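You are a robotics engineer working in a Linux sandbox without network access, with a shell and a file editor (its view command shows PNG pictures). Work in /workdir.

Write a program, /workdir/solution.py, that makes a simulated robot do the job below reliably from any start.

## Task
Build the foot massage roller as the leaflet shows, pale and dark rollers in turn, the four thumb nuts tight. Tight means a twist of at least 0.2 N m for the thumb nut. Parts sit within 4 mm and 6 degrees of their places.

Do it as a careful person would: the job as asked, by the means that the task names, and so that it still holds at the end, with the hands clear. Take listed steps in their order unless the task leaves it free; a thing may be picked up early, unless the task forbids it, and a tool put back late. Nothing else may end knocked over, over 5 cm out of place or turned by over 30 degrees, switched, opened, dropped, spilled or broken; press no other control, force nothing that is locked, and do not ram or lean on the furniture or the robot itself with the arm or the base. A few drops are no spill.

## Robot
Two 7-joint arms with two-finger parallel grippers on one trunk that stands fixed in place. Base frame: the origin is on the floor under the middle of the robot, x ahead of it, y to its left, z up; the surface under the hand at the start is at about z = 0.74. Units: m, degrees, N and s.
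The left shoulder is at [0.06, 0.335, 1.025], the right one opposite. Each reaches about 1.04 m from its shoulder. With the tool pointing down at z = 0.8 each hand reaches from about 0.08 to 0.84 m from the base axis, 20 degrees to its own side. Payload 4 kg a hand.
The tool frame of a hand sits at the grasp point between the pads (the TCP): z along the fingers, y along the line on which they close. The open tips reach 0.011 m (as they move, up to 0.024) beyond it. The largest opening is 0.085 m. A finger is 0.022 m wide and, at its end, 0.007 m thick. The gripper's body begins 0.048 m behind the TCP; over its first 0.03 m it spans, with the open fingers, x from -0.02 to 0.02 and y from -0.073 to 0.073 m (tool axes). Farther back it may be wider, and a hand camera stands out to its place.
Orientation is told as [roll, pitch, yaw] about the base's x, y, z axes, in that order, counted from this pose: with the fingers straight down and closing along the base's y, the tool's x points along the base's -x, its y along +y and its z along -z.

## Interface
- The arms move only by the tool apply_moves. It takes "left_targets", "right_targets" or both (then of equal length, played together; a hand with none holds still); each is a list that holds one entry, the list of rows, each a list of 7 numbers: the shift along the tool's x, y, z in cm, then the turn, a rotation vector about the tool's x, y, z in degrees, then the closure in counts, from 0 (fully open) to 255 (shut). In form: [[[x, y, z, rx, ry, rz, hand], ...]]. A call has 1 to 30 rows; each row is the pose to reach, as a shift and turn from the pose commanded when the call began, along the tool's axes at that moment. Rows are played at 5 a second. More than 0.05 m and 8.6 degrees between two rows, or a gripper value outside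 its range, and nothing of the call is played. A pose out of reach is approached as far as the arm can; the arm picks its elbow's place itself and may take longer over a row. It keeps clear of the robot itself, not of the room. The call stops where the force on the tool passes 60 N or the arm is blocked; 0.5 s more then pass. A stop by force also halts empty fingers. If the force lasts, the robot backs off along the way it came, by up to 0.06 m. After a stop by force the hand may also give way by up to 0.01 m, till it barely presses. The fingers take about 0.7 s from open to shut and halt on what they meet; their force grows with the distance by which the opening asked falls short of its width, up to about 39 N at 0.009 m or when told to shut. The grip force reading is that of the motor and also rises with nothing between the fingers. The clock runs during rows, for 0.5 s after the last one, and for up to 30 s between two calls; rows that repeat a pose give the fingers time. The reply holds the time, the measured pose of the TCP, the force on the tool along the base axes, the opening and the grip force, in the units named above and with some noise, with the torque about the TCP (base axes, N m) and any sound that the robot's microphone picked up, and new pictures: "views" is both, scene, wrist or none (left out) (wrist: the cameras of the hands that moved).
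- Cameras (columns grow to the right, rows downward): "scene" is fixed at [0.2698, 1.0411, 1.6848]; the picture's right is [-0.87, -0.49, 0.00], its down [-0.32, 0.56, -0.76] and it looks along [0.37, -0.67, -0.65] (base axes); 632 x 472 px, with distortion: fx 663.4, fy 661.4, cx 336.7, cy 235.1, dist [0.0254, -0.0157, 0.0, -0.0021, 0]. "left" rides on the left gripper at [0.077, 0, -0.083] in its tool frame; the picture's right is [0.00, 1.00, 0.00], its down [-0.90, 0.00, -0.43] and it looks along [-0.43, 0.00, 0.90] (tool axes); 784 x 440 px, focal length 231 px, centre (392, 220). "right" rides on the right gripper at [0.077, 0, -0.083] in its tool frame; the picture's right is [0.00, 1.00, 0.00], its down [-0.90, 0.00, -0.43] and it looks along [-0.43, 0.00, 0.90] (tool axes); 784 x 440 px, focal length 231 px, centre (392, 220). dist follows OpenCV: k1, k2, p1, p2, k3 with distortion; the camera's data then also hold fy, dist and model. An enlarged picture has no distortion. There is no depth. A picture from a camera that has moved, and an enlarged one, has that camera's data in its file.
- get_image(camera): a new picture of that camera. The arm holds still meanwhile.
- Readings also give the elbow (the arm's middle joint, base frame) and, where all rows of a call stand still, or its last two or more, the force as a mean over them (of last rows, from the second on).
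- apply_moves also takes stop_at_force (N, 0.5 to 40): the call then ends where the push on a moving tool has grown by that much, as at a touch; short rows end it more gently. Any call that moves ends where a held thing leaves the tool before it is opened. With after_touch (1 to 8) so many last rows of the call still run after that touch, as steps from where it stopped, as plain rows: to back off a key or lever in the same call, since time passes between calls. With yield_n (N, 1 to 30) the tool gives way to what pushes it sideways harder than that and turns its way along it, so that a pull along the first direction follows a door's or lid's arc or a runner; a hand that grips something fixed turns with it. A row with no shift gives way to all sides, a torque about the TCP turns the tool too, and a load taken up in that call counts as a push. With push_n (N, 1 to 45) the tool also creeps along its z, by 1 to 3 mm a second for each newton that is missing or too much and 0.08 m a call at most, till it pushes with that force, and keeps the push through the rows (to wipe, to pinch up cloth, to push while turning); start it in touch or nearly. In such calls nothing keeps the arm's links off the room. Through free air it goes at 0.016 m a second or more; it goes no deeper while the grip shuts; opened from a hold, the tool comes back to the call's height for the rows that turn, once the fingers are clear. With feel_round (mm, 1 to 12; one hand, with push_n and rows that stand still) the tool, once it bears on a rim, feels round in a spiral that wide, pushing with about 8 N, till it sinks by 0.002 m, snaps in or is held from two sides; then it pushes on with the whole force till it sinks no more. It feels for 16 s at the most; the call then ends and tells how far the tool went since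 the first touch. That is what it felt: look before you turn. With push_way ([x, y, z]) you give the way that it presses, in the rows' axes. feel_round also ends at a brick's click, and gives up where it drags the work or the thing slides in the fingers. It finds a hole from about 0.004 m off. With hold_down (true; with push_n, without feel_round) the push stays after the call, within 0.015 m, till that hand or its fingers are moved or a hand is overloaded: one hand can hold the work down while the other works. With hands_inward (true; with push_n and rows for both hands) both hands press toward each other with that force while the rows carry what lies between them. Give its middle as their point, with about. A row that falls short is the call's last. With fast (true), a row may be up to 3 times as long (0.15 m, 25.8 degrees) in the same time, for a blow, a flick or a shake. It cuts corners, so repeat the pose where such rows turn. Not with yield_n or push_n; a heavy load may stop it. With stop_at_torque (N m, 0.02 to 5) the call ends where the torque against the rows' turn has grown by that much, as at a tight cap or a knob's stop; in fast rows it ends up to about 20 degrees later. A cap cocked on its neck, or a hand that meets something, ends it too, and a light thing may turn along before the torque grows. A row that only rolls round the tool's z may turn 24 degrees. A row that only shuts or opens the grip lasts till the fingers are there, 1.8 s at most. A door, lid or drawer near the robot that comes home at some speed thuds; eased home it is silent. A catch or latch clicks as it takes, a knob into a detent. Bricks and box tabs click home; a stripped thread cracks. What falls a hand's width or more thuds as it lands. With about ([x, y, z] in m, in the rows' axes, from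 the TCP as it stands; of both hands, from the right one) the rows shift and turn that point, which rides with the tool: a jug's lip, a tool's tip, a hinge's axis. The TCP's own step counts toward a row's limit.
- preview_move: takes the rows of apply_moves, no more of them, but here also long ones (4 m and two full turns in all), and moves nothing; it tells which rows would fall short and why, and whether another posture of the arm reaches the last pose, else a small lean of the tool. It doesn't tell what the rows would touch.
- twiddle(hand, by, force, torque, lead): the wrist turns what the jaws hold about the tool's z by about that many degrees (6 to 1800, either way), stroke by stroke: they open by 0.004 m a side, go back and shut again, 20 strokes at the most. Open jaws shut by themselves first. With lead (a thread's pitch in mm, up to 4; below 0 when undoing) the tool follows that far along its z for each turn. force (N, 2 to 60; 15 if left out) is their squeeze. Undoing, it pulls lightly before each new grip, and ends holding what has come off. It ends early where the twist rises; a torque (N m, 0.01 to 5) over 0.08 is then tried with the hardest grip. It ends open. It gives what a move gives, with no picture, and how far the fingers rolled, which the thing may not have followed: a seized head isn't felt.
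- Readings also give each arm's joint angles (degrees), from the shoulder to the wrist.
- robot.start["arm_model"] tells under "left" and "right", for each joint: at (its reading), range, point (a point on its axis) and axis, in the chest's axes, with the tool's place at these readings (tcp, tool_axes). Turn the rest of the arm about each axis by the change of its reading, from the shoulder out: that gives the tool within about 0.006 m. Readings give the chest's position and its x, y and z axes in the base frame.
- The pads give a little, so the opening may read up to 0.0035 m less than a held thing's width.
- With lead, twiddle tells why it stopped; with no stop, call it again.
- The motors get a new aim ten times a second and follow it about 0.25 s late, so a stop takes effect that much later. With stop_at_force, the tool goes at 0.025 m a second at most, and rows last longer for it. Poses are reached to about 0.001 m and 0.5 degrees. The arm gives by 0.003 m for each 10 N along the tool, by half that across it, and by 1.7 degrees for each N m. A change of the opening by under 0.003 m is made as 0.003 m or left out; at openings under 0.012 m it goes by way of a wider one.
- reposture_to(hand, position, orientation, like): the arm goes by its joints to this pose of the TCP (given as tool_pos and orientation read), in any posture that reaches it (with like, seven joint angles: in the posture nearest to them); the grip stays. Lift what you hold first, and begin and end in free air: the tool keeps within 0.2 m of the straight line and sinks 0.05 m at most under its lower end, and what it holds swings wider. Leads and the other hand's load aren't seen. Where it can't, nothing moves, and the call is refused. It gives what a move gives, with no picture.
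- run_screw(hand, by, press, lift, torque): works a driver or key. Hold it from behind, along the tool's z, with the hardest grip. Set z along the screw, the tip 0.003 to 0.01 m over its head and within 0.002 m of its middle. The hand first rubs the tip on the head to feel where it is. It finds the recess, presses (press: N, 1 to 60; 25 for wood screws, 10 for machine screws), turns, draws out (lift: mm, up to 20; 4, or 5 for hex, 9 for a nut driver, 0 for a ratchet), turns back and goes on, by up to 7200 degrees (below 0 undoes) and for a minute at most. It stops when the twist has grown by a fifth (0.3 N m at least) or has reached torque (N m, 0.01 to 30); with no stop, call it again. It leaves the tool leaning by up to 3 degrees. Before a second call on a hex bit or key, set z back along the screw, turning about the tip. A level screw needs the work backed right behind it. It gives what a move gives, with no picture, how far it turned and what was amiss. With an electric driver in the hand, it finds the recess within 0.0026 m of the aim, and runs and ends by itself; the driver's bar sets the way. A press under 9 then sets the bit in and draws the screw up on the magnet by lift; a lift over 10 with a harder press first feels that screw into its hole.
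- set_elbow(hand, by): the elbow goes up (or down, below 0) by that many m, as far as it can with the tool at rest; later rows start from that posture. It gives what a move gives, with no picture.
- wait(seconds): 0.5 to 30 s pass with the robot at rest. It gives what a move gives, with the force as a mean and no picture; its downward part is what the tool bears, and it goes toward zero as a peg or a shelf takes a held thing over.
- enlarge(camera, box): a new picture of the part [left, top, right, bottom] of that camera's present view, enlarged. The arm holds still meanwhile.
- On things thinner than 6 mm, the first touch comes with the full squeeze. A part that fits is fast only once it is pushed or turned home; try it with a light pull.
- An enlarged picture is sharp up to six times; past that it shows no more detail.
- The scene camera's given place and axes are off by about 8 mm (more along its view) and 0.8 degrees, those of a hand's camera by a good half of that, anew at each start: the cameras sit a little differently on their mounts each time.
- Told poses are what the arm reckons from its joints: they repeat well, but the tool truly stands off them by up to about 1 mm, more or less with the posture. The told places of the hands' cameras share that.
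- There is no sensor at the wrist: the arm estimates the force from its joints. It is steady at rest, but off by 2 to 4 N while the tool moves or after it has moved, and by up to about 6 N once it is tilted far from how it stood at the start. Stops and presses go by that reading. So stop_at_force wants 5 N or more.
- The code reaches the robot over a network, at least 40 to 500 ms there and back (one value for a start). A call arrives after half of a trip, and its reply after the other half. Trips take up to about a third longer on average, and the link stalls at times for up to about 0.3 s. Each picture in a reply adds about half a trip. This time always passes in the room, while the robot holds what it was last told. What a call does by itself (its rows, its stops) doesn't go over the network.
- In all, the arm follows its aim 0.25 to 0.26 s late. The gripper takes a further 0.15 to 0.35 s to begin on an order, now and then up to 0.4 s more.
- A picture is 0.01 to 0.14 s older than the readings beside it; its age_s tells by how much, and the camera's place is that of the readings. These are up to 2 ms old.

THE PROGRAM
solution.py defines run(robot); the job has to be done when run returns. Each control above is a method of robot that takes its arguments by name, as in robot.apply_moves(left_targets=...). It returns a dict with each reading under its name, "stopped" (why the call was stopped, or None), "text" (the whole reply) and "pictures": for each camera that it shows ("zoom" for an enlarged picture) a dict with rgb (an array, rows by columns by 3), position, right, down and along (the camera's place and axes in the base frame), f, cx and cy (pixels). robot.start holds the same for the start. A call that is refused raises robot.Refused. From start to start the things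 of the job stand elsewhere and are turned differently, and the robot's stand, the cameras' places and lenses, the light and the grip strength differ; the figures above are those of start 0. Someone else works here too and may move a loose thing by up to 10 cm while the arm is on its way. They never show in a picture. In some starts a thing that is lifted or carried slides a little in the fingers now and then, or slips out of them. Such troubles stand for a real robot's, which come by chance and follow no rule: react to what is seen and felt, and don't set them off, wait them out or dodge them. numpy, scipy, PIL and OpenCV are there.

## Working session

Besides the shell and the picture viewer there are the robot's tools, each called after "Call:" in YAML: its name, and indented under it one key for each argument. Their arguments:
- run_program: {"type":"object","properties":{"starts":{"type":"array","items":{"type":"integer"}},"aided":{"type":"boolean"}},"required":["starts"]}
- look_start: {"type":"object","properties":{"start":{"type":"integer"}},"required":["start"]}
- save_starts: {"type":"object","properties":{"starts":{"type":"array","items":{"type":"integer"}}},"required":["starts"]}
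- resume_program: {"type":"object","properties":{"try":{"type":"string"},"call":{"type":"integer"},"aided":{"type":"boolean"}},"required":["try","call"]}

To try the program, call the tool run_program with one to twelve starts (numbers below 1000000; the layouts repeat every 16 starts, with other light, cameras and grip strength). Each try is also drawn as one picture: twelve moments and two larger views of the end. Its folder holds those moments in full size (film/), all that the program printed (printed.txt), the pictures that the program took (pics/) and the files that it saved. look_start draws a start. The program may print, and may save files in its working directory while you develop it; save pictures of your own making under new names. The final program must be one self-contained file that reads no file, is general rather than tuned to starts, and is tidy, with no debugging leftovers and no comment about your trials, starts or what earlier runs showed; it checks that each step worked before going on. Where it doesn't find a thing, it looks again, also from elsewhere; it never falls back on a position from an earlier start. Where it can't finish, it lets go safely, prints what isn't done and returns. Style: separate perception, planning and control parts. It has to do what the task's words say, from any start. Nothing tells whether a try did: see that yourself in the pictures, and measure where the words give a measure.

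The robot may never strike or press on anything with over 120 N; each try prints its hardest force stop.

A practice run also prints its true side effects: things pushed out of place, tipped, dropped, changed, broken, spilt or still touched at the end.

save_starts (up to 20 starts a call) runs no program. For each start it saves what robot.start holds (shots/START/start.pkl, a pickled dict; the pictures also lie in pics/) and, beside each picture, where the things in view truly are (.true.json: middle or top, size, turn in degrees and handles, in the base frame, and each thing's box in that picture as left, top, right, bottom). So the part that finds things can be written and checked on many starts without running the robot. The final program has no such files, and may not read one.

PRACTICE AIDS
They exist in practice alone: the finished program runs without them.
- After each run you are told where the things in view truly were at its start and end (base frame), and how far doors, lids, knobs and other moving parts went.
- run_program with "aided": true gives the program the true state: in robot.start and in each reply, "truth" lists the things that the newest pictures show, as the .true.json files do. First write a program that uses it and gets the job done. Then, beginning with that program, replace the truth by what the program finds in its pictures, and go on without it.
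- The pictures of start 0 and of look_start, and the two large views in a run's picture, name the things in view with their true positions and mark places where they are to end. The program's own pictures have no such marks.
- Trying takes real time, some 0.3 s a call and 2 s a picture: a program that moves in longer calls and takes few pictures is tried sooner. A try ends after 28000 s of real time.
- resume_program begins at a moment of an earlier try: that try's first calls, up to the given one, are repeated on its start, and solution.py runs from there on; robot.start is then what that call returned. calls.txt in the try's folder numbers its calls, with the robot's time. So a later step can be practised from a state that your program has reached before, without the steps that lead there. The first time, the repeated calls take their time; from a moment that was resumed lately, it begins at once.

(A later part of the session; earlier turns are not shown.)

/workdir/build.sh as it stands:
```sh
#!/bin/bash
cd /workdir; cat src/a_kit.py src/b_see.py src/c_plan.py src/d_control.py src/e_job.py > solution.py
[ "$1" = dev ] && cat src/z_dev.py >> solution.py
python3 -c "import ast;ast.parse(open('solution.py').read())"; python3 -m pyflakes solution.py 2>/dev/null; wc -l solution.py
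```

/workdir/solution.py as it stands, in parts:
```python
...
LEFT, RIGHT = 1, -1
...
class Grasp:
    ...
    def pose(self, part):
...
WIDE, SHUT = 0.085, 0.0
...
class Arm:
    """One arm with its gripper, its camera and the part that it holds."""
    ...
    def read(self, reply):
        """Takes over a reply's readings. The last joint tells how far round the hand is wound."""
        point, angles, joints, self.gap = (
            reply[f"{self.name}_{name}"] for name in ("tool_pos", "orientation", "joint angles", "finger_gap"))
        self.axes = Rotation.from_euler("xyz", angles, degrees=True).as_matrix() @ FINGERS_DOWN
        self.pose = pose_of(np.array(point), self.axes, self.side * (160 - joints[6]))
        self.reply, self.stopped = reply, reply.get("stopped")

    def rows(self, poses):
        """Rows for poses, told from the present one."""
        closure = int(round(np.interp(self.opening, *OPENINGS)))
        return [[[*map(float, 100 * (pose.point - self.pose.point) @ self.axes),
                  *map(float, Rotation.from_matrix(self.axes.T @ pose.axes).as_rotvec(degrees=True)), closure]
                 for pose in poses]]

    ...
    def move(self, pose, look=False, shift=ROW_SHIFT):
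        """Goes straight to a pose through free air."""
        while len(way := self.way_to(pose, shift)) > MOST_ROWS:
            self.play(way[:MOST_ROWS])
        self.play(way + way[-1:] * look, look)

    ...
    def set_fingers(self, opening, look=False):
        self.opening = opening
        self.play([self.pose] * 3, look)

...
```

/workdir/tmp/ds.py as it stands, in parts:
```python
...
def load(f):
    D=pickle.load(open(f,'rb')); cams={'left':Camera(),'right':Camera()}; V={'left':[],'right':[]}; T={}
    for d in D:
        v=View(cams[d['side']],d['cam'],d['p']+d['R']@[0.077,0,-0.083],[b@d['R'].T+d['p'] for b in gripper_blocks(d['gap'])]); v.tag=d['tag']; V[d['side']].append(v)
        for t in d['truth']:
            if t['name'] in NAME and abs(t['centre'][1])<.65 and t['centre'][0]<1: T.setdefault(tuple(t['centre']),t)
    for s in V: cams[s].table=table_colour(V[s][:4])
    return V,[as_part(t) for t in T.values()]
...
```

Call:
run_program:
  starts: [145,147,148,150,151,153]
  aided: true

```text
start 145: the program ran to its end; ended at 966 s after 365 calls; force stops 0; side effects: none; picture: runs/015_start145/film.png
truly, at the start (base frame, m): roller base middle [0.77, 0.065, 0.775], turned -101.0 degrees; notched bar middle [0.73, 0.262, 0.755], turned 1.0 degrees; top rail middle [0.767, 0.387, 0.746], turned 0.0 degrees; notched bar middle [0.773, 0.32, 0.755], turned 3.0 degrees; top rail middle [0.694, 0.47, 0.746], turned 2.0 degrees; ribbed roller middle [0.633, -0.151, 0.762], turned -65.0 degrees; studded roller middle [0.695, -0.287, 0.762], turned -65.0 degrees; ribbed roller middle [0.653, -0.196, 0.762], turned -65.0 degrees; studded roller middle [0.716, -0.333, 0.762], turned -65.0 degrees; ribbed roller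 middle [0.674, -0.242, 0.762], turned -65.0 degrees; thumb nut middle [0.605, 0.198, 0.747], turned 163.0 degrees; thumb nut middle [0.611, 0.126, 0.747], turned -179.0 degrees; thumb nut middle [0.591, 0.064, 0.747], turned 148.0 degrees; thumb nut middle [0.586, -0.04, 0.747], turned 176.0 degrees; roller rest middle [0.674, -0.242, 0.746], turned -65.0 degrees
truly, at the end (base frame, m): roller base middle [0.64, 0.07, 0.775], turned -90.0 degrees; notched bar middle [0.7, 0.07, 0.773], turned -90.0 degrees; top rail middle [0.7, 0.069, 0.794], turned -90.0 degrees; notched bar middle [0.58, 0.069, 0.773], turned -89.0 degrees; top rail middle [0.58, 0.069, 0.794], turned -90.0 degrees; ribbed roller middle [0.638, 0.17, 0.782], turned -89.0 degrees; studded roller middle [0.64, 0.12, 0.782], turned -90.0 degrees; ribbed roller middle [0.64, 0.07, 0.782], turned -89.0 degrees; studded roller middle [0.64, 0.02, 0.782], turned -90.0 degrees; ribbed roller middle [0.641, -0.03, 0.782], turned -89.0 degrees; thumb nut middle [0.699, 0.198, 0.807], turned 147.0 degrees; thumb nut middle [0.7, 0.249, 0.747], turned 116.0 degrees; thumb nut middle [0.72, -0.119, 0.747], turned 148.0 degrees; thumb nut middle [0.57, -0.109, 0.747], turned 175.0 degrees; roller rest middle [0.674, -0.242, 0.746], turned -65.0 degrees
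far left nut: the nut did not come tight: it turns too hard, or the strokes slip, at about 0.37 N m
far left nut: the nut does not find its stud
far left nut: the nut does not find its stud
far left nut: the nut does not find its stud
Not done: far left nut, near left nut, far right nut, near right nut.
clock 966 calls 365 cpu 40

start 147: the program ran to its end; ended at 571 s after 276 calls; force stops 0; side effects: none; picture: runs/015_start147/film.png
truly, at the start (base frame, m): roller base middle [0.759, 0.071, 0.775], turned -97.0 degrees; notched bar middle [0.704, 0.268, 0.755], turned 4.0 degrees; top rail middle [0.738, 0.372, 0.746], turned 2.0 degrees; notched bar middle [0.73, 0.315, 0.755], turned 0.0 degrees; top rail middle [0.678, 0.437, 0.746], turned 8.0 degrees; ribbed roller middle [0.694, -0.156, 0.762], turned -88.0 degrees; studded roller middle [0.699, -0.305, 0.762], turned -88.0 degrees; ribbed roller middle [0.696, -0.205, 0.762], turned -88.0 degrees; studded roller middle [0.7, -0.355, 0.762], turned -88.0 degrees; ribbed roller middle [0.697, -0.255, 0.762], turned -88.0 degrees; thumb nut middle [0.565, 0.129, 0.747], turned 149.0 degrees; thumb nut middle [0.617, 0.139, 0.747], turned -159.0 degrees; thumb nut middle [0.604, 0.03, 0.747], turned 157.0 degrees; thumb nut middle [0.61, -0.029, 0.747], turned -168.0 degrees; roller rest middle [0.697, -0.255, 0.746], turned -88.0 degrees
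truly, at the end (base frame, m): roller base middle [0.65, 0.049, 0.775], turned -90.0 degrees; notched bar middle [0.711, 0.05, 0.773], turned -90.0 degrees; top rail middle [0.711, 0.048, 0.794], turned -90.0 degrees; notched bar middle [0.59, 0.05, 0.773], turned -90.0 degrees; top rail middle [0.678, 0.437, 0.746], turned 8.0 degrees; ribbed roller middle [0.651, 0.15, 0.782], turned -91.0 degrees; studded roller middle [0.651, 0.1, 0.782], turned -90.0 degrees; ribbed roller middle [0.65, 0.05, 0.782], turned -91.0 degrees; studded roller middle [0.651, 0.0, 0.782], turned -90.0 degrees; ribbed roller middle [0.649, -0.05, 0.782], turned -90.0 degrees; thumb nut middle [0.541, 0.19, 0.747], turned 149.0 degrees; thumb nut middle [0.54, 0.139, 0.747], turned -160.0 degrees; thumb nut middle [0.54, 0.03, 0.747], turned 158.0 degrees; thumb nut middle [0.54, -0.03, 0.747], turned -168.0 degrees; roller rest middle [0.697, -0.255, 0.746], turned -88.0 degrees
far bar: the nut part is not where it was
far rail: the base is not where it was
far rail: the base is not where it was
far rail: the base is not where it was
far rail: the base is not where it was
Not done: far rail, near rail, far left nut, near left nut, far right nut, near right nut.
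clock 571 calls 276 cpu 45

start 148: the program ran to its end; ended at 1831 s after 403 calls; force stops 0; side effects: none; picture: runs/015_start148/film.png
truly, at the start (base frame, m): roller base middle [0.761, 0.058, 0.775], turned -95.0 degrees; notched bar middle [0.68, 0.267, 0.755], turned 3.0 degrees; top rail middle [0.756, 0.387, 0.746], turned 1.0 degrees; notched bar middle [0.72, 0.319, 0.755], turned 2.0 degrees; top rail middle [0.75, 0.448, 0.746], turned 2.0 degrees; ribbed roller middle [0.665, -0.182, 0.762], turned -83.0 degrees; studded roller middle [0.684, -0.331, 0.762], turned -83.0 degrees; ribbed roller middle [0.671, -0.232, 0.762], turned -83.0 degrees; studded roller middle [0.69, -0.381, 0.762], turned -83.0 degrees; ribbed roller middle [0.677, -0.282, 0.762], turned -83.0 degrees; thumb nut middle [0.569, 0.062, 0.747], turned 171.0 degrees; thumb nut middle [0.63, 0.131, 0.747], turned -171.0 degrees; thumb nut middle [0.624, 0.017, 0.747], turned -176.0 degrees; thumb nut middle [0.628, -0.091, 0.747], turned 162.0 degrees; roller rest middle [0.677, -0.282, 0.746], turned -83.0 degrees
truly, at the end (base frame, m): roller base middle [0.659, 0.028, 0.775], turned -89.0 degrees; notched bar middle [0.719, 0.029, 0.773], turned -89.0 degrees; top rail middle [0.719, 0.028, 0.794], turned -89.0 degrees; notched bar middle [0.599, 0.026, 0.773], turned -89.0 degrees; top rail middle [0.599, 0.026, 0.794], turned -89.0 degrees; ribbed roller middle [0.657, 0.128, 0.782], turned -89.0 degrees; studded roller middle [0.658, 0.078, 0.782], turned -89.0 degrees; ribbed roller middle [0.659, 0.027, 0.782], turned -89.0 degrees; studded roller middle [0.659, -0.022, 0.782], turned -89.0 degrees; ribbed roller middle [0.659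, -0.072, 0.782], turned -88.0 degrees; thumb nut middle [0.597, 0.155, 0.807], turned 54.0 degrees; thumb nut middle [0.717, 0.156, 0.807], turned 76.0 degrees; thumb nut middle [0.6, -0.101, 0.807], turned -131.0 degrees; thumb nut middle [0.72, -0.1, 0.807], turned 160.0 degrees; roller rest middle [0.677, -0.282, 0.746], turned -83.0 degrees
far right nut: the nut did not come tight: None
The foot massage roller is built.
clock 1831 calls 403 cpu 41

start 150: the program ran to its end; ended at 1214 s after 375 calls; force stops 0; side effects: none; picture: runs/015_start150/film.png
truly, at the start (base frame, m): roller base middle [0.795, 0.034, 0.775], turned -97.0 degrees; notched bar middle [0.67, 0.23, 0.755], turned 3.0 degrees; top rail middle [0.734, 0.345, 0.746], turned -5.0 degrees; notched bar middle [0.776, 0.283, 0.755], turned -1.0 degrees; top rail middle [0.813, 0.413, 0.746], turned -2.0 degrees; ribbed roller middle [0.64, -0.202, 0.762], turned -68.0 degrees; studded roller middle [0.695, -0.341, 0.762], turned -68.0 degrees; ribbed roller middle [0.658, -0.248, 0.762], turned -68.0 degrees; studded roller middle [0.714, -0.387, 0.762], turned -68.0 degrees; ribbed roller middle [0.677, -0.295, 0.762], turned -68.0 degrees; thumb nut middle [0.646, 0.142, 0.747], turned 177.0 degrees; thumb nut middle [0.586, 0.126, 0.747], turned -168.0 degrees; thumb nut middle [0.665, 0.013, 0.747], turned -169.0 degrees; thumb nut middle [0.591, -0.002, 0.747], turned 143.0 degrees; roller rest middle [0.677, -0.295, 0.746], turned -68.0 degrees
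truly, at the end (base frame, m): roller base middle [0.66, 0.03, 0.775], turned -89.0 degrees; notched bar middle [0.72, 0.031, 0.773], turned -89.0 degrees; top rail middle [0.72, 0.03, 0.794], turned -90.0 degrees; notched bar middle [0.601, 0.03, 0.773], turned -89.0 degrees; top rail middle [0.601, 0.029, 0.794], turned -89.0 degrees; ribbed roller middle [0.66, 0.13, 0.782], turned -90.0 degrees; studded roller middle [0.66, 0.08, 0.782], turned -90.0 degrees; ribbed roller middle [0.66, 0.03, 0.782], turned -89.0 degrees; studded roller middle [0.661, -0.02, 0.782], turned -89.0 degrees; ribbed roller middle [0.661, -0.07, 0.782], turned -89.0 degrees; thumb nut middle [0.719, 0.159, 0.807], turned 67.0 degrees; thumb nut middle [0.552, 0.12, 0.747], turned -168.0 degrees; thumb nut middle [0.551, 0.05, 0.747], turned -169.0 degrees; thumb nut middle [0.551, 0.001, 0.747], turned 143.0 degrees; roller rest middle [0.677, -0.295, 0.746], turned -68.0 degrees
far left nut: the nut did not come tight: it turns too hard, or the strokes slip, at about 0.39 N m
far left nut: the base is not to be found
far left nut: the base is not to be found
far left nut: the base is not to be found
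Not done: far left nut, near left nut, far right nut, near right nut.
clock 1214 calls 375 cpu 348

start 151: the program ran to its end; ended at 1629 s after 389 calls; force stops 0; side effects: none; picture: runs/015_start151/film.png
truly, at the start (base frame, m): roller base middle [0.797, 0.047, 0.775], turned -110.0 degrees; notched bar middle [0.756, 0.253, 0.755], turned -5.0 degrees; top rail middle [0.741, 0.394, 0.746], turned 1.0 degrees; notched bar middle [0.715, 0.317, 0.755], turned 0.0 degrees; top rail middle [0.81, 0.465, 0.746], turned -3.0 degrees; ribbed roller middle [0.737, -0.185, 0.762], turned -98.0 degrees; studded roller middle [0.715, -0.333, 0.762], turned -98.0 degrees; ribbed roller middle [0.73, -0.234, 0.762], turned -98.0 degrees; studded roller middle [0.708, -0.383, 0.762], turned -98.0 degrees; ribbed roller middle [0.722, -0.284, 0.762], turned -98.0 degrees; thumb nut middle [0.606, 0.134, 0.747], turned -168.0 degrees; thumb nut middle [0.566, 0.057, 0.747], turned -175.0 degrees; thumb nut middle [0.62, 0.084, 0.747], turned -157.0 degrees; thumb nut middle [0.63, -0.066, 0.747], turned 179.0 degrees
truly, at the end (base frame, m): roller base middle [0.659, 0.029, 0.775], turned -91.0 degrees; notched bar middle [0.72, 0.028, 0.773], turned -91.0 degrees; top rail middle [0.719, 0.028, 0.794], turned -91.0 degrees; notched bar middle [0.599, 0.029, 0.773], turned -90.0 degrees; top rail middle [0.6, 0.029, 0.794], turned -91.0 degrees; ribbed roller middle [0.66, 0.129, 0.782], turned -90.0 degrees; studded roller middle [0.66, 0.079, 0.782], turned -91.0 degrees; ribbed roller middle [0.659, 0.028, 0.782], turned -90.0 degrees; studded roller middle [0.659, -0.021, 0.782], turned -91.0 degrees; ribbed roller middle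 [0.659, -0.071, 0.782], turned -91.0 degrees; thumb nut middle [0.72, 0.156, 0.807], turned 121.0 degrees; thumb nut middle [0.598, -0.099, 0.807], turned -120.0 degrees; thumb nut middle [0.6, 0.157, 0.807], turned 82.0 degrees; thumb nut middle [0.718, -0.1, 0.807], turned -120.0 degrees; roller rest middle [0.722, -0.284, 0.746], turned -98.0 degrees
far bar: the nut part is not where it was
far rail: the far rail does not sit in its place
The foot massage roller is built.
clock 1629 calls 389 cpu 48

start 153: the program ran to its end; ended at 691 s after 331 calls; force stops 0; side effects: none; picture: runs/015_start153/film.png
truly, at the start (base frame, m): roller base middle [0.747, 0.033, 0.775], turned -85.0 degrees; notched bar middle [0.718, 0.24, 0.755], turned -11.0 degrees; top rail middle [0.8, 0.39, 0.746], turned 1.0 degrees; notched bar middle [0.768, 0.325, 0.755], turned -4.0 degrees; top rail middle [0.776, 0.468, 0.746], turned 3.0 degrees; ribbed roller middle [0.746, -0.186, 0.762], turned -92.0 degrees; studded roller middle [0.742, -0.336, 0.762], turned -92.0 degrees; ribbed roller middle [0.745, -0.236, 0.762], turned -92.0 degrees; studded roller middle [0.74, -0.386, 0.762], turned -92.0 degrees; ribbed roller middle [0.743, -0.286, 0.762], turned -92.0 degrees; thumb nut middle [0.558, 0.041, 0.747], turned 173.0 degrees; thumb nut middle [0.588, 0.094, 0.747], turned 173.0 degrees; thumb nut middle [0.629, 0.02, 0.747], turned 168.0 degrees; thumb nut middle [0.629, -0.067, 0.747], turned 179.0 degrees; roller rest middle [0.743, -0.286, 0.746], turned -92.0 degrees
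truly, at the end (base frame, m): roller base middle [0.659, 0.03, 0.775], turned -89.0 degrees; notched bar middle [0.72, 0.031, 0.773], turned -89.0 degrees; top rail middle [0.72, 0.03, 0.794], turned -89.0 degrees; notched bar middle [0.599, 0.029, 0.773], turned -89.0 degrees; top rail middle [0.6, 0.029, 0.794], turned -89.0 degrees; ribbed roller middle [0.658, 0.13, 0.782], turned -89.0 degrees; studded roller middle [0.659, 0.08, 0.782], turned -90.0 degrees; ribbed roller middle [0.659, 0.03, 0.782], turned -89.0 degrees; studded roller middle [0.66, -0.02, 0.782], turned -90.0 degrees; ribbed roller middle [0.662, -0.071, 0.782], turned -89.0 degrees; thumb nut middle [0.551, 0.04, 0.747], turned 172.0 degrees; thumb nut middle [0.551, 0.18, 0.747], turned -171.0 degrees; thumb nut middle [0.551, -0.01, 0.747], turned 167.0 degrees; thumb nut middle [0.55, -0.07, 0.747], turned 179.0 degrees; roller rest middle [0.743, -0.286, 0.746], turned -92.0 degrees
far bar: the nut part is not where it was
pale roller in notch 5: the pale part slipped out
pale roller in notch 5: the pale part slipped out
far left nut: the nut part is not where it was
far left nut: the nut part is not where it was
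far left nut: the nut part is not where it was
far left nut: the nut part is not where it was
Not done: far left nut, near left nut, far right nut, near right nut.
clock 691 calls 331 cpu 44
```

```bash
cd /workdir; for s in 145 148 150 151; do echo == $s; grep -E 'fill .*nut|twiddle|set_nut|feel_round|sits nut|recover' runs/015_start$s/log.txt | sed "s/{'hand': //; s/'by'.*'lead': 1.0}//; s/the twist at the wrist rose to the torque asked for/TORQUE/" | cut -c1-175 | head -42; done
```

```text
== 145
#263 t548 fill far left nut
#279 t572    set_nut held [-0.   0.1 20.3] foot 0.8055
#280 t634     twiddle 'left',  z 0.8306 F [-0.7, -2.0, -0.4] gap 0.0385  fingers rolled: 820.0 strokes: 6
#282 t695     twiddle 'left',  z 0.8263 F [-0.1, -1.6, 0.0] gap 0.0385  fingers rolled: 720.0 strokes: 5
#284 t763     twiddle 'left',  z 0.8287 F [0.7, -1.8, -0.5] gap 0.0387 it turns too hard, or the strokes slip, at about 0.37 N m fingers rolled: 615.0 strokes: 6 stopped: it t
#284 t763 recover the nut did not come tight: it turns too hard, or the strokes slip, at about 0.37 N m
#289 t775 fill far left nut
#306 t821     apply_m {'push_n': 6, 'feel_round': 3} z 0.8396 F [0.3, 0.9, 4.1] gap 0.0255  the left tool went since the first touch: [0.0033, 0.0012, -0.0003]
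#306 t821 recover the nut does not find its stud
#316 t842 fill far left nut
#331 t886     apply_m {'push_n': 6, 'feel_round': 3} z 0.8399 F [-3.5, -1.0, 7.2] gap 0.0253  the left tool went since the first touch: [0.0006, 0.0045, -0.0006]
#331 t886 recover the nut does not find its stud
#341 t907 fill far left nut
#358 t951     apply_m {'push_n': 6, 'feel_round': 3} z 0.8403 F [-2.6, -1.8, 5.3] gap 0.026  the left tool went since the first touch: [0.0005, 0.0042, -0.0003]
== 148
#273 t566 fill far left nut
#289 t596    set_nut held [-0.1 -0.  20.2] foot 0.8058
#290 t659     twiddle 'left',  z 0.8312 F [0.9, -1.4, 0.0] gap 0.0385  fingers rolled: 810.0 strokes: 6
#292 t719     twiddle 'left',  z 0.8279 F [1.3, -1.6, 1.4] gap 0.0385  fingers rolled: 720.0 strokes: 5
#294 t789     twiddle 'left',  z 0.8281 F [0.5, -1.2, 0.0] gap 0.0385 TORQUE fingers rolled: 693.0 strokes: 6
#297 t795   sits nut ok [718.4 160.1 807.2] tilt 0.6 sup 0.84 moved [0.3 0.4 0.2] px 1.3 err[-0.6  0.1  0.2] dyaw 0.0 truetilt 0
#297 t795 fill near left nut
#314 t826    set_nut held [-0.5 -0.2 20.1] foot 0.8057
#315 t889     twiddle 'left',  z 0.831 F [-0.1, -1.3, 0.2] gap 0.0385  fingers rolled: 840.0 strokes: 6
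#317 t950     twiddle 'left',  z 0.828 F [1.6, -1.4, 1.0] gap 0.0385  fingers rolled: 720.0 strokes: 5
#319 t1012     twiddle 'left',  z 0.8277 F [0.9, -1.4, 0.6] gap 0.0388  fingers rolled: 720.0 strokes: 5
#321 t1063     twiddle 'left',  z 0.8293 F [1.3, -2.4, 0.0] gap 0.0388 TORQUE fingers rolled: 255.0 strokes: 5
#324 t1068   sits nut ok [598.4 159.2 807.4] tilt 0.5 sup 0.85 moved [ 0.3 -0.4  0.4] px 1.3 err[-0.6  0.2  0.4] dyaw 0.0 truetilt 0
#324 t1068 fill far right nut
#342 t1101    set_nut held [-0.1 -0.3 19.4] foot 0.8059
#343 t1167     twiddle 'right',  z 0.8291 F [0.5, -1.1, 1.2] gap 0.0385  fingers rolled: 950.0 strokes: 6
#345 t1227     twiddle 'right',  z 0.8264 F [1.2, -3.5, 1.5] gap 0.0381  fingers rolled: 720.0 strokes: 5
#347 t1304     twiddle 'right',  z 0.8274 F [1.0, -1.5, 0.8] gap 0.0385  fingers rolled: 608.0 strokes: 7
#349 t1367     twiddle 'right',  z 0.8282 F [1.5, -1.1, 0.6] gap 0.0385  fingers rolled: 368.0 strokes: 8
#351 t1447     twiddle 'right',  z 0.8286 F [0.9, -2.5, -0.5] gap 0.0385  fingers rolled: 357.0 strokes: 10
#352 t1448 recover the nut did not come tight: None
#357 t1457 fill far right nut
#373 t1482    set_nut held [-0.1 -0.1 19.9] foot 0.8041
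#374 t1543     twiddle 'right',  z 0.8237 F [0.6, -2.0, 0.5] gap 0.0385 TORQUE fingers rolled: 346.0 strokes: 7
#377 t1550   sits nut ok [720.3 -99.1 806.8] tilt 0.4 sup 0.84 moved [ 0.3  1.1 -0.2] px 2.6 err[ 0.3 -0.1 -0.2] dyaw 0.0 truetilt 0
#377 t1550 fill near right nut
#392 t1579    set_nut held [-0.1 -0.7 19.8] foot 0.8059
#393 t1644     twiddle 'right',  z 0.8308 F [0.9, -2.4, 1.8] gap 0.0388  fingers rolled: 970.0 strokes: 6
#395 t1706     twiddle 'right',  z 0.8273 F [0.1, -1.7, -0.7] gap 0.0385  fingers rolled: 720.0 strokes: 5
#397 t1772     twiddle 'right',  z 0.8293 F [0.7, -1.8, 0.4] gap 0.0385  fingers rolled: 567.0 strokes: 6
#399 t1820     twiddle 'right',  z 0.8292 F [1.6, -1.6, -0.1] gap 0.0385 TORQUE fingers rolled: 335.0 strokes: 4
#402 t1828   sits nut ok [ 600.3 -100.7  806.7] tilt 0.6 sup 0.85 moved [ 0.2 -0.  -0.3] px 0.5 err[ 0.3  0.3 -0.3] dyaw 0.0 truetilt 0
== 150
#265 t542 fill far left nut
#275 t562    set_nut held [-0.1  0.1 20. ] foot 0.8058
#276 t624     twiddle 'left',  z 0.8309 F [1.4, 2.5, -0.3] gap 0.0389  fingers rolled: 810.0 strokes: 6
#278 t684     twiddle 'left',  z 0.8272 F [1.1, 1.2, 0.2] gap 0.0383  fingers rolled: 720.0 strokes: 5
#280 t752     twiddle 'left',  z 0.8278 F [1.2, 1.8, 0.8] gap 0.0392 it turns too hard, or the strokes slip, at about 0.39 N m fingers rolled: 615.0 strokes: 6 stopped: it tur
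#280 t752 recover the nut did not come tight: it turns too hard, or the strokes slip, at about 0.39 N m
#314 t899 recover the base is not to be found
#344 t1041 recover the base is not to be found
== 151
#38 t114 recover the nut part is not where it was
#252 t505 recover the far rail does not sit in its place
#291 t578 fill far left nut
#304 t599    set_nut held [ 0.1  0.3 20.7] foot 0.8059
#305 t661     twiddle 'left',  z 0.8316 F [-1.2, 0.1, -0.6] gap 0.0388  fingers rolled: 810.0 strokes: 6
#307 t735     twiddle 'left',  z 0.8278 F [-2.8, 0.2, 0.7] gap 0.0388  fingers rolled: 900.0 strokes: 6
#309 t790     twiddle 'left',  z 0.8278 F [-3.4, 1.1, -0.4] gap 0.0392 TORQUE fingers rolled: 476.0 strokes: 5
#312 t795   sits nut ok [720.8 156.3 807.1] tilt 0.9 sup 0.91 moved [ 0.1 -0.1  0.1] px 0.4 err[-0.2 -0.7  0.1] dyaw 0.0 truetilt 0
#312 t795 fill near left nut
#324 t819    set_nut held [-0.5  0.2 20.3] foot 0.8049
#325 t880     twiddle 'left',  z 0.8306 F [-0.7, 0.3, 0.6] gap 0.0385  fingers rolled: 840.0 strokes: 6
#327 t954     twiddle 'left',  z 0.8261 F [-1.9, 1.3, 0.0] gap 0.0381  fingers rolled: 900.0 strokes: 6
#329 t1018     twiddle 'left',  z 0.8288 F [-2.1, 0.9, 1.9] gap 0.0385  fingers rolled: 480.0 strokes: 6
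#331 t1064     twiddle 'left',  z 0.8291 F [-1.4, 0.5, -0.2] gap 0.0385 TORQUE fingers rolled: 174.0 strokes: 7
#334 t1069   sits nut ok [600.8 157.4 807.5] tilt 0.8 sup 0.86 moved [-0.1  0.   0.5] px 0.2 err[-0.2 -0.6  0.5] dyaw 0.0 truetilt 0
#334 t1069 fill far right nut
#351 t1098    set_nut held [-0.2  0.  20.4] foot 0.8055
#352 t1163     twiddle 'right',  z 0.8309 F [-0.9, -1.1, -2.5] gap 0.0388  fingers rolled: 950.0 strokes: 6
#354 t1237     twiddle 'right',  z 0.8271 F [-1.6, -1.8, -1.6] gap 0.0388  fingers rolled: 900.0 strokes: 6
#356 t1278     twiddle 'right',  z 0.8291 F [-0.8, -1.7, -1.9] gap 0.0392 TORQUE fingers rolled: 321.0 strokes: 4
#360 t1288   sits nut ok [718.6 -99.8 806.2] tilt 0.5 sup 0.78 moved [ 0.4  0.6 -0.8] px 1.5 err[-0.4 -0.8 -0.8] dyaw 0.0 truetilt 0
#360 t1288 fill near right nut
#376 t1314    set_nut held [-0.3  0.  19.2] foot 0.8059
#377 t1378     twiddle 'right',  z 0.8309 F [-0.4, -1.4, -1.5] gap 0.0385  fingers rolled: 970.0 strokes: 6
#379 t1451     twiddle 'right',  z 0.8276 F [-1.8, -0.6, -1.3] gap 0.0385  fingers rolled: 900.0 strokes: 6
#381 t1528     twiddle 'right',  z 0.8276 F [-0.1, -1.2, -1.4] gap 0.0385  fingers rolled: 545.0 strokes: 8
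#383 t1608     twiddle 'right',  z 0.8297 F [-0.3, -2.9, -1.7] gap 0.0385  fingers rolled: 275.0 strokes: 9
#385 t1620     twiddle 'right',  z 0.8286 F [-1.0, -1.5, -0.1] gap 0.0385 TORQUE fingers rolled: 1.0 strokes: 2
#388 t1626   sits nut ok [597.4 -99.2 805.7] tilt 0.1 sup 0.81 moved [ 0.4 -0.5 -1.3] px 0.7 err[-0.6 -0.2 -1.3] dyaw 0.0 truetilt 0
```

```bash
cd /workdir && python3 - <<'E'
import pickle
R=[r for r in pickle.load(open('runs/015_start148/rec.pkl','rb')) if not isinstance(r[2],str)]
print(R[349][2]['text']); print({k:v for k,v in R[349][2].items() if k not in('text','pictures','truth') and not k.startswith('left')})
for n in (343,345,347,349,351,374): r=R[n][2]; print(n,r['right_torque'],r['right_orientation'],r['right_tool_pos'],r['right_joint angles'][6])
E
sed -n '/^#352/,/^#377/p' runs/015_start148/log.txt | cut -c1-170
```

```text
clock: 1367.3
left_tool_pos: [0.481, 0.4505, 1.0002]
left_orientation: [-0.1, 10.0, 139.7]
left_wrist_force: [1.5, -2.7, 2.2]
left_mean force: [1.6, -2.67, 2.31]
left_torque: [0.46, 0.06, -0.12]
left_finger_gap: 0.0595
left_gripper_force: 0.0
left_joint angles: [-33.1, 17.5, -14.1, 96.0, -5.1, 62.0, 62.3]
left_elbow: [0.1621, 0.403, 1.4269]
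right_tool_pos: [0.7198, -0.0956, 0.8282]
right_orientation: [0.1, -0.3, 145.3]
right_wrist_force: [1.5, -1.1, 0.6]
right_mean force: [1.23, -1.21, 0.39]
right_torque: [0.18, 0.2, 0.05]
right_finger_gap: 0.0385
right_gripper_force: 0.1
right_joint angles: [20.6, 67.9, 5.2, 30.3, -5.1, 82.1, -52.6]
right_elbow: [0.4272, -0.198, 1.183]
chest position: [-0.0, -0.0001, 1.0247]
chest axes: [[1.0, 0.0, 0.0], [0.0, 1.0, 0.0], [0.0, 0.0, 1.0]]
fingers rolled: 368.0
strokes: 8
{'stopped': None, 'clock': 1367.3, 'right_tool_pos': [0.7198, -0.0956, 0.8282], 'right_orientation': [0.1, -0.3, 145.3], 'right_wrist_force': [1.5, -1.1, 0.6], 'right_mean force': [1.23, -1.21, 0.39], 'right_torque': [0.18, 0.2, 0.05], 'right_finger_gap': 0.0385, 'right_gripper_force': 0.1, 'right_joint angles': [20.6, 67.9, 5.2, 30.3, -5.1, 82.1, -52.6], 'right_elbow': [0.4272, -0.198, 1.183], 'chest position': [-0.0, -0.0001, 1.0247], 'chest axes': [[1.0, 0.0, 0.0], [0.0, 1.0, 0.0], [0.0, 0.0, 1.0]], 'fingers rolled': 368.0, 'strokes': 8}
343 [0.19, 0.13, 0.02] [-0.3, -0.5, 40.6] [0.721, -0.0955, 0.8291] -153.6
345 [0.59, 0.29, 0.03] [-0.4, -0.6, 40.8] [0.7206, -0.096, 0.8264] -152.5
347 [0.29, 0.12, 0.09] [-0.3, -0.4, 154.2] [0.7202, -0.0957, 0.8274] -43.7
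349 [0.18, 0.2, 0.05] [0.1, -0.3, 145.3] [0.7198, -0.0956, 0.8282] -52.6
351 [0.39, 0.12, 0.09] [-0.2, 0.3, 146.4] [0.7206, -0.0965, 0.8286] -51.3
374 [0.4, 0.04, 0.11] [0.0, -0.7, -168.7] [0.7232, -0.0992, 0.8237] -9.1
#352 t1448 recover the nut did not come tight: None
#357 t1457   look_around base ok [660.2  31.8 750. ] tilt 0.0 sup 0.68 moved [-0.3  0.4  0. ] px 0.6 err[ 0.2 -0.2  0. ] dyaw 0.6 truetilt 0
#357 t1457   discover nut ok [550.5   9.3 745.9] tilt 0.1 sup 0.96 moved [-11.5   4.3 -19.1] px 5.7 err[-0.5  0.3 -1.1] dyaw 0.0 truetilt 0
#357 t1457   discover nut ok [551.2   9.1 747. ] tilt 0.0 sup 0.96 moved [ 0.7 -0.2 -0. ] px 0.7 err[ 0.2  0.1 -0. ] dyaw 0.0 truetilt 0
#357 t1457   discover nut ok [720.3 -95.6 806.1] tilt 1.6 sup 0.95 moved [ 0.4 -0.7  1.1] px 1.0 err[-0.7  0.4 -0.9] dyaw 0.0 truetilt 0
#357 t1457 fill far right nut
#359 t1463   inspect base ok [660.3  31.7 750. ] tilt 0.0 sup 1.00 moved [0.2 0.  0. ] px 1.0 err[ 0.3 -0.3  0. ] dyaw 0.3 truetilt 0
#359 t1463 pick nut[720.3 -95.6 806.1] 0 Grasp(side=-1, yaw=np.float64(-90.0), pitch=0.0, shift=0.0, spare=0.014)
#360 t1465   pick nut ok [720.3 -96.3 806.1] tilt 1.6 sup 0.94 moved [ 0.  -0.7  0. ] px 0.9 err[-0.7 -0.3 -0.9] dyaw 0.0 truetilt 0
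#361 t1466   pick nut ok [720.3 -95.7 806.1] tilt 1.6 sup 0.83 moved [-0.   0.6  0. ] px 1.0 err[-0.7  0.3 -0.9] dyaw 0.0 truetilt 0
#362 t1469     apply_m {'stop_at_force': 12} z 0.8256 F [2.4, -0.7, -0.7] gap 0.0399 
#362 t1469   pick nut ok [720.2 -96.1 806.1] tilt 1.6 sup 0.77 moved [-0.1 -0.4  0. ] px 0.7 err[-0.8 -0.1 -0.9] dyaw 0.0 truetilt 0
#365 t1472    settle [ 0.3  0.6 -0.4] 0.10
#366 t1473   pick nut ok [720.2 -96.2 806.1] tilt 0.0 sup 0.71 moved [-0.1  0.1  0. ] px 0.3 err[-0.8 -0.2 -0.9] dyaw 0.0 truetilt 0
#368 t1476   check_load nut ok [721.1 -94.4 842.3] tilt 2.7 sup 0.76 moved [ 0.5 -0.2  0. ] px 2.2 err[ 0.1 -0.4 -0.7] dyaw 0.0 truetilt 8
#372 t1481    settle [-0.4  0.5 -0.5] 0.11
#373 t1482     apply_m {'stop_at_force': 6} z 0.8317 F [2.2, -6.3, -6.0] gap 0.0252 
#373 t1482   check_load nut ok [721.7 -97.  811.5] tilt 2.1 sup 0.73 moved [ 0.1  0.2 -0.3] px 0.4 err[-0.3  0.  -0.5] dyaw 0.0 truetilt 1
#373 t1482    set_nut held [-0.1 -0.1 19.9] foot 0.8041
#374 t1543     twiddle {'hand': 'right', 'by': 1080, 'force': 15, 'torque': 0.45, 'lead': 1.0} z 0.8237 F [0.6, -2.0, 0.5] gap 0.0385 the twist at the wrist rose to the t
#377 t1550   inspect base ok [659.3  27.6 750. ] tilt 0.0 sup 0.88 moved [ 4.1 -0.9 -0. ] px 6.8 err[ 0.3 -0.4  0. ] dyaw -0.0 truetilt 0
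```

```bash
cd /workdir && ./build.sh && cat >> solution.py <<'E'

def run(robot):
    a=Arm.__new__(Arm); a.robot,a.side,a.name,a.held,a.opening=robot,RIGHT,'right',None,.038; a.read(robot.start)
    def rep(tag):
        r=a.reply; T=r.get('truth',[]); n=[t for t in T if t['name']=='thumb nut' and np.linalg.norm(np.array(t['centre'][:2])-a.pose.point[:2])<.01]; b=[t for t in T if t['name']=='roller base']
        print(tag,f"yaw {a.pose.yaw:.1f} tz {r['right_torque'][2]} gap {a.gap} grip {r['right_gripper_force']}",[(t['yaw'],t['centre'][2]) for t in n],[t['yaw'] for t in b],r.get('stopped'))
    def turn(by,n,**k):
        p=a.pose; a.read(robot.apply_moves(right_targets=a.rows([replace(p,yaw=p.yaw-by*(i+1)/n) for i in range(n)]),views='wrist',**k))
    a.move(replace(a.pose,yaw=-60.0),look=True); rep('open')
    a.set_fingers(SHUT,True); rep('shut')
    for i in range(5): turn(-3,1); rep('undo')
    for i in range(10): turn(3,1); rep('do')
    a.set_fingers(.038,True); rep('open'); a.set_fingers(SHUT,True); rep('shut')
    for i in range(5): turn(-3,1); rep('undo')
    turn(-15,3); rep('undo')
    for tq in (.1,.2,.3,.35): turn(60,20,stop_at_torque=tq); rep(f'stop{tq}'); a.set_fingers(.038,True); rep(' open'); a.set_fingers(SHUT,True)
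E
```

```text
1372 solution.py
```

Call:
resume_program:
  try: "015_start148"
  call: 347
  aided: true

```text
start 148: the program ran to its end; ended at 1363 s after 37 calls; force stops 0; side effects: fr nut3 is still touched; picture: runs/016_start148/film.png
truly, at the start (base frame, m): roller base middle [0.761, 0.058, 0.775], turned -95.0 degrees; notched bar middle [0.68, 0.267, 0.755], turned 3.0 degrees; top rail middle [0.756, 0.387, 0.746], turned 1.0 degrees; notched bar middle [0.72, 0.319, 0.755], turned 2.0 degrees; top rail middle [0.75, 0.448, 0.746], turned 2.0 degrees; ribbed roller middle [0.665, -0.182, 0.762], turned -83.0 degrees; studded roller middle [0.684, -0.331, 0.762], turned -83.0 degrees; ribbed roller middle [0.671, -0.232, 0.762], turned -83.0 degrees; studded roller middle [0.69, -0.381, 0.762], turned -83.0 degrees; ribbed roller middle [0.677, -0.282, 0.762], turned -83.0 degrees; thumb nut middle [0.569, 0.062, 0.747], turned 171.0 degrees; thumb nut middle [0.63, 0.131, 0.747], turned -171.0 degrees; thumb nut middle [0.624, 0.017, 0.747], turned -176.0 degrees; thumb nut middle [0.628, -0.091, 0.747], turned 162.0 degrees; roller rest middle [0.677, -0.282, 0.746], turned -83.0 degrees
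truly, at the end (base frame, m): roller base middle [0.66, 0.032, 0.775], turned -89.0 degrees; notched bar middle [0.72, 0.033, 0.773], turned -89.0 degrees; top rail middle [0.72, 0.032, 0.794], turned -90.0 degrees; notched bar middle [0.6, 0.031, 0.773], turned -90.0 degrees; top rail middle [0.6, 0.031, 0.794], turned -90.0 degrees; ribbed roller middle [0.659, 0.132, 0.782], turned -89.0 degrees; studded roller middle [0.659, 0.082, 0.782], turned -89.0 degrees; ribbed roller middle [0.66, 0.031, 0.782], turned -89.0 degrees; studded roller middle [0.66, -0.018, 0.782], turned -89.0 degrees; ribbed roller middle [0.66, -0.068, 0.782], turned -88.0 degrees; thumb nut middle [0.599, 0.159, 0.807], turned 53.0 degrees; thumb nut middle [0.719, 0.16, 0.807], turned 76.0 degrees; thumb nut middle [0.551, 0.009, 0.747], turned -176.0 degrees; thumb nut middle [0.721, -0.096, 0.807], turned 171.0 degrees; roller rest middle [0.677, -0.282, 0.746], turned -83.0 degrees; leaflet middle [1.054, 0.067, 0.873], turned -75.0 degrees
0] None
undo yaw -48.7 tz -0.2 gap 0.0255 grip 34.8 [(172.0, 0.807)] [-90.0] None
undo yaw -45.4 tz -0.06 gap 0.0255 grip 35.1 [(175.0, 0.807)] [-90.0] None
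do yaw -47.7 tz 0.29 gap 0.0252 grip 35.0 [(175.0, 0.807)] [-90.0] None
do yaw -50.5 tz 0.33 gap 0.0252 grip 34.6 [(175.0, 0.807)] [-90.0] None
do yaw -53.5 tz 0.43 gap 0.0252 grip 34.8 [(174.0, 0.807)] [-90.0] None
do yaw -56.4 tz 0.48 gap 0.0252 grip 34.9 [(172.0, 0.807)] [-90.0] None
do yaw -59.3 tz 0.49 gap 0.0255 grip 35.1 [(170.0, 0.807)] [-90.0] None
do yaw -62.4 tz 0.42 gap 0.0255 grip 34.3 [(169.0, 0.807)] [-90.0] None
do yaw -65.6 tz 0.33 gap 0.0259 grip 35.0 [(169.0, 0.807)] [-90.0] None
do yaw -68.4 tz 0.42 gap 0.0259 grip 34.5 [(169.0, 0.807)] [-90.0] None
do yaw -71.7 tz 0.23 gap 0.0259 grip 34.8 [(169.0, 0.807)] [-90.0] None
do yaw -74.5 tz 0.23 gap 0.0259 grip 34.7 [(168.0, 0.807)] [-90.0] None
open yaw -74.8 tz 0.07 gap 0.0388 grip 0.0 [(168.0, 0.807)] [-90.0] None
shut yaw -74.8 tz 0.05 gap 0.0259 grip 34.9 [(168.0, 0.807)] [-90.0] None
undo yaw -72.7 tz -0.2 gap 0.0259 grip 34.8 [(169.0, 0.807)] [-90.0] None
undo yaw -69.5 tz -0.14 gap 0.0259 grip 34.6 [(169.0, 0.807)] [-90.0] None
undo yaw -66.0 tz 0.06 gap 0.0259 grip 35.0 [(169.0, 0.807)] [-90.0] None
undo yaw -63.2 tz -0.03 gap 0.0255 grip 34.5 [(169.0, 0.807)] [-90.0] None
undo yaw -60.0 tz 0.06 gap 0.0255 grip 34.6 [(169.0, 0.807)] [-90.0] None
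undo yaw -45.4 tz -0.1 gap 0.0252 grip 34.9 [(177.0, 0.807)] [-89.0] None
stop0.1 yaw -46.8 tz -0.17 gap 0.0252 grip 34.9 [(178.0, 0.807)] [-89.0] stopped in row 2 (right hand): the torque grew by the amount asked; the commanded pose is now the measured one
 open yaw -46.1 tz 0.06 gap 0.0385 grip 0.1 [(179.0, 0.807)] [-89.0] None
stop0.2 yaw -50.5 tz 0.0 gap 0.0252 grip 34.4 [(175.0, 0.807)] [-89.0] stopped in row 3 (right hand): the torque grew by the amount asked; the commanded pose is now the measured one
 open yaw -50.3 tz 0.1 gap 0.0385 grip 0.0 [(175.0, 0.807)] [-89.0] None
stop0.3 yaw -53.2 tz -0.09 gap 0.0252 grip 34.9 [(172.0, 0.807)] [-89.0] stopped in row 3 (right hand): the torque grew by the amount asked; the commanded pose is now the measured one
 open yaw -53.1 tz 0.12 gap 0.0385 grip 0.1 [(172.0, 0.807)] [-89.0] None
stop0.35 yaw -55.0 tz -0.03 gap 0.0252 grip 34.6 [(171.0, 0.807)] [-89.0] stopped in row 3 (right hand): the torque grew by the amount asked; the commanded pose is now the measured one
 open yaw -54.9 tz 0.17 gap 0.0385 grip 0.1 [(171.0, 0.807)] [-89.0] None
```

```bash
cd /workdir && head -8 runs/016_start148/printed.txt; grep -E 'twiddle' -A1 runs/015_start148/log.txt | head -0; python3 - <<'E'
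import pickle
for s in (148,151,145,150):
  R=[r for r in pickle.load(open(f'runs/015_start{s}/rec.pkl','rb')) if not isinstance(r[2],str)]
  print(s,[(r[1]['hand'][0],r[2][r[1]['hand']+'_torque'][2]) for r in R if r[0]=='twiddle'], {h:max(r[2].get(h+'_gripper_force',0) for r in R) for h in('left','right')})
E
```

```text
open yaw -60.0 tz 0.07 gap 0.0385 grip 0.1 [(167.0, 0.807)] [-90.0] None
shut yaw -60.0 tz 0.08 gap 0.0252 grip 35.1 [(167.0, 0.807)] [-90.0] None
undo yaw -57.6 tz -0.11 gap 0.0252 grip 34.9 [(167.0, 0.807)] [-90.0] None
undo yaw -54.7 tz -0.26 gap 0.0252 grip 34.6 [(167.0, 0.807)] [-90.0] None
undo yaw -51.8 tz -0.19 gap 0.0255 grip 34.8 [(169.0, 0.807)] [-90.0] None
undo yaw -48.7 tz -0.2 gap 0.0255 grip 34.8 [(172.0, 0.807)] [-90.0] None
undo yaw -45.4 tz -0.06 gap 0.0255 grip 35.1 [(175.0, 0.807)] [-90.0] None
do yaw -47.7 tz 0.29 gap 0.0252 grip 35.0 [(175.0, 0.807)] [-90.0] None
148 [('l', 0.03), ('l', 0.12), ('l', 0.02), ('l', -0.18), ('l', -0.18), ('l', -0.07), ('l', -0.18), ('r', 0.02), ('r', 0.03), ('r', 0.09), ('r', 0.05), ('r', 0.09), ('r', 0.11), ('r', -0.09), ('r', 0.06), ('r', 0.1), ('r', 0.13)] {'left': 35.6, 'right': 35.5}
151 [('l', -0.05), ('l', 0.04), ('l', -0.12), ('l', -0.08), ('l', -0.2), ('l', -0.06), ('l', -0.23), ('r', -0.02), ('r', 0.0), ('r', 0.06), ('r', 0.0), ('r', 0.01), ('r', -0.1), ('r', 0.05), ('r', 0.09)] {'left': 41.2, 'right': 41.4}
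145 [('l', 0.01), ('l', 0.06), ('l', -0.07)] {'left': 25.5, 'right': 25.3}
150 [('l', 0.07), ('l', 0.02), ('l', -0.1)] {'left': 31.6, 'right': 31.3}
```

```bash
cd /workdir && for s in 147 150 151 153 145; do echo == $s; grep -E 'FAIL|recover|left the tool' runs/015_start$s/log.txt | cut -c1-170 | head -14; done; sed -n '/far rail$/,/recover/p' runs/015_start151/log.txt | head -24 | tail -12 | cut -c1-170
```

```text
== 147
#28 t97   pick nut FAIL [565.1 128.9 747. ] tilt 0.0 sup 0.00 moved [0. 0. 0.] px 0.0 err[-51.9 -10.1  -0. ] dyaw 0.0 truetilt 0
#28 t97 recover the nut part is not where it was
#33 t106   look_around nut FAIL [565.1 128.9 747. ] tilt 0.0 sup 0.00 moved [0. 0. 0.] px 0.0 err[-51.9 -10.1  -0. ] dyaw 0.0 truetilt 0
#39 t117   pick nut FAIL [574.1 195.4 747. ] tilt 0.0 sup 0.97 moved [ 0.2  0.2 -0. ] px 0.6 err[ 0.1  0.4 -0. ] dyaw 0.0 truetilt 1
#41 t119   check_load nut FAIL [540.4 189.8 759.3] tilt 0.5 sup 0.91 moved [-0.   0.2 -0.1] px 0.5 err[ 0.4  0.8 -0.7] dyaw 0.0 truetilt 1
#76 t178   check_load nut FAIL [540.1 140.6 759.2] tilt 0.6 sup 0.82 moved [-0.   0.1 -0.2] px 0.3 err[0.1 0.6 0.2] dyaw 0.0 truetilt 1
#238 t488   inspect base FAIL [650.9  49.4 750. ] tilt 0.0 sup 0.58 moved [-0.   0.9 -0. ] px 1.0 err[0.9 0.4 0. ] dyaw 0.0 truetilt 0
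#238 t488 recover the base is not where it was
#244 t503   inspect base FAIL [650.8  49.5 750. ] tilt 0.0 sup 0.54 moved [-0.2  0.6 -0. ] px 0.6 err[0.8 0.5 0. ] dyaw -0.1 truetilt 0
#244 t503 recover the base is not where it was
#269 t548   inspect base FAIL [650.9  49.7 750. ] tilt 0.0 sup 0.56 moved [-0.4 -0.1  0. ] px 0.6 err[0.9 0.7 0. ] dyaw 0.0 truetilt 0
#269 t548 recover the base is not where it was
#275 t568   inspect base FAIL [650.9  49.3 750. ] tilt 0.0 sup 0.53 moved [ 0.   0.6 -0. ] px 0.6 err[0.9 0.3 0. ] dyaw -0.1 truetilt 0
== 150
#271 t554   pick nut FAIL [548.1 167.8 747. ] tilt 0.0 sup 0.47 moved [-2.8 -1.8  0. ] px 5.9 err[-2.9 -2.2 -0. ] dyaw 0.0 truetilt 0
#280 t752 recover the nut did not come tight: it turns too hard, or the strokes slip, at about 0.39 N m
#285 t762   look_around base FAIL [660.2  29.5 750. ] tilt 0.0 sup 0.58 moved [ 0.1  1.  -0. ] px 0.7 err[ 0.2 -0.5  0. ] dyaw -0.6 truetilt 0
#314 t899 recover the base is not to be found
#344 t1041 recover the base is not to be found
== 151
#38 t114   pick nut FAIL [606.  133.2 747. ] tilt 0.0 sup 0.00 moved [0. 0. 0.] px 0.0 err[-14.   49.2   0. ] dyaw 0.0 truetilt 0
#38 t114 recover the nut part is not where it was
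#43 t123   look_around nut FAIL [606.  133.2 747. ] tilt 0.0 sup 0.00 moved [0. 0. 0.] px 0.0 err[-14.   49.2   0. ] dyaw 0.0 truetilt 0
#252 t505 recover the far rail does not sit in its place
== 153
#40 t114   pick nut FAIL [587.3  93.7 747. ] tilt 0.0 sup 0.00 moved [0. 0. 0.] px 0.0 err[36.3 53.7 -0. ] dyaw 0.0 truetilt 0
#40 t114 recover the nut part is not where it was
#45 t124   look_around nut FAIL [587.3  93.7 747. ] tilt 0.0 sup 0.00 moved [0. 0. 0.] px 0.0 err[36.3 53.7 -0. ] dyaw 0.0 truetilt 0
#54 t138   check_load nut FAIL [549.4 179.5 759.6] tilt 1.2 sup 0.76 moved [ 0.  -0.   0.1] px 0.6 err[-0.6  0.5 -0.4] dyaw 0.0 truetilt 1
#183 t405     apply_m {} z 0.8628 F [1.1, -0.5, 1.8] gap 0.0 stopped in row 5 (right hand): the held thing left the tool;
#183 t405 recover the pale part slipped out
#196 t431     apply_m {} z 0.8498 F [1.6, 0.2, 1.9] gap 0.0 stopped in row 5 (right hand): the held thing left the tool;
#196 t431 recover the pale part slipped out
#302 t630   pick nut FAIL [550.5 180.  747. ] tilt 0.0 sup 0.92 moved [-0.4  0.3 -0. ] px 0.8 err[-0.5  0.  -0. ] dyaw 0.0 truetilt 0
#302 t630 recover the nut part is not where it was
#311 t649   pick nut FAIL [550.7 179.9 747. ] tilt 0.0 sup 0.96 moved [-0.4  0.1 -0. ] px 0.6 err[-0.3 -0.1 -0. ] dyaw 0.0 truetilt 0
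#311 t649 recover the nut part is not where it was
#320 t668   pick nut FAIL [550.5 180.  747. ] tilt 0.0 sup 1.00 moved [-0.3  0.4 -0. ] px 0.8 err[-0.5  0.  -0. ] dyaw 0.0 truetilt 0
#320 t668 recover the nut part is not where it was
== 145
#58 t154   check_load nut FAIL [550.2 250.2 789.2] tilt 0.6 sup 0.94 moved [ 0.1 -0.   0.1] px 0.1 err[0.2 0.2 0.2] dyaw 0.0 truetilt 1
#284 t763 recover the nut did not come tight: it turns too hard, or the strokes slip, at about 0.37 N m
#298 t792   pick nut FAIL [550. 300. 747.] tilt 0.0 sup 0.00 moved [0. 0. 0.] px 0.0 err[-1.  0.  0.] dyaw 0.0 truetilt 1
#306 t821 recover the nut does not find its stud
#331 t886 recover the nut does not find its stud
#246 t491     apply_m {'stop_at_force': 9} z 0.8248 F [0.7, 0.1, 1.1] gap 0.022 stopped in row 8 (left hand): the force on the tool changed 
#247 t492     apply_m {'stop_at_force': 9} z 0.824 F [0.4, -0.4, 0.3] gap 0.022 stopped in row 3 (left hand): the force on the tool changed 
#248 t499     apply_m {'push_n': 6} z 0.8169 F [-2.9, 1.8, 5.7] gap 0.022 
#252 t505   inspect base ok [659.6  28.8 750. ] tilt 0.0 sup 0.98 moved [-0.  -0.3  0. ] px 0.3 err[-0.4 -0.2  0. ] dyaw -0.4 truetilt 0
#252 t505   sits rail ok [719.5  30.5 793.2] tilt 2.1 sup 0.91 moved [-2.1 -0.1 -0.8] px 0.6 err[-0.5  2.5 -0.8] dyaw -0.3 truetilt 0
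#252 t505 recover the far rail does not sit in its place
#256 t514 fill far rail
#258 t524   inspect base ok [659.7  28.9 750. ] tilt 0.0 sup 0.97 moved [ 0.2 -0.2  0. ] px 0.2 err[-0.3 -0.1  0. ] dyaw -0.3 truetilt 0
#258 t524 pick rail[720.1  27.6 793.4] -91 Grasp(side=1, yaw=np.float64(89.38553803767617), pitch=25.0, shift=0.0, spare=0.014)
#259 t526   pick rail ok [720.2  28.4 793.4] tilt 0.2 sup 0.87 moved [-0.8  0.1  0. ] px 1.1 err[ 0.2  0.4 -0.6] dyaw -0.6 truetilt 0
#260 t528   pick rail ok [720.1  27.6 793.4] tilt 0.2 sup 0.84 moved [ 0.8 -0.1  0. ] px 1.2 err[ 0.1 -0.4 -0.6] dyaw -0.6 truetilt 0
#261 t530     apply_m {'stop_at_force': 12} z 0.816 F [-0.9, 1.1, 0.7] gap 0.0367 
```

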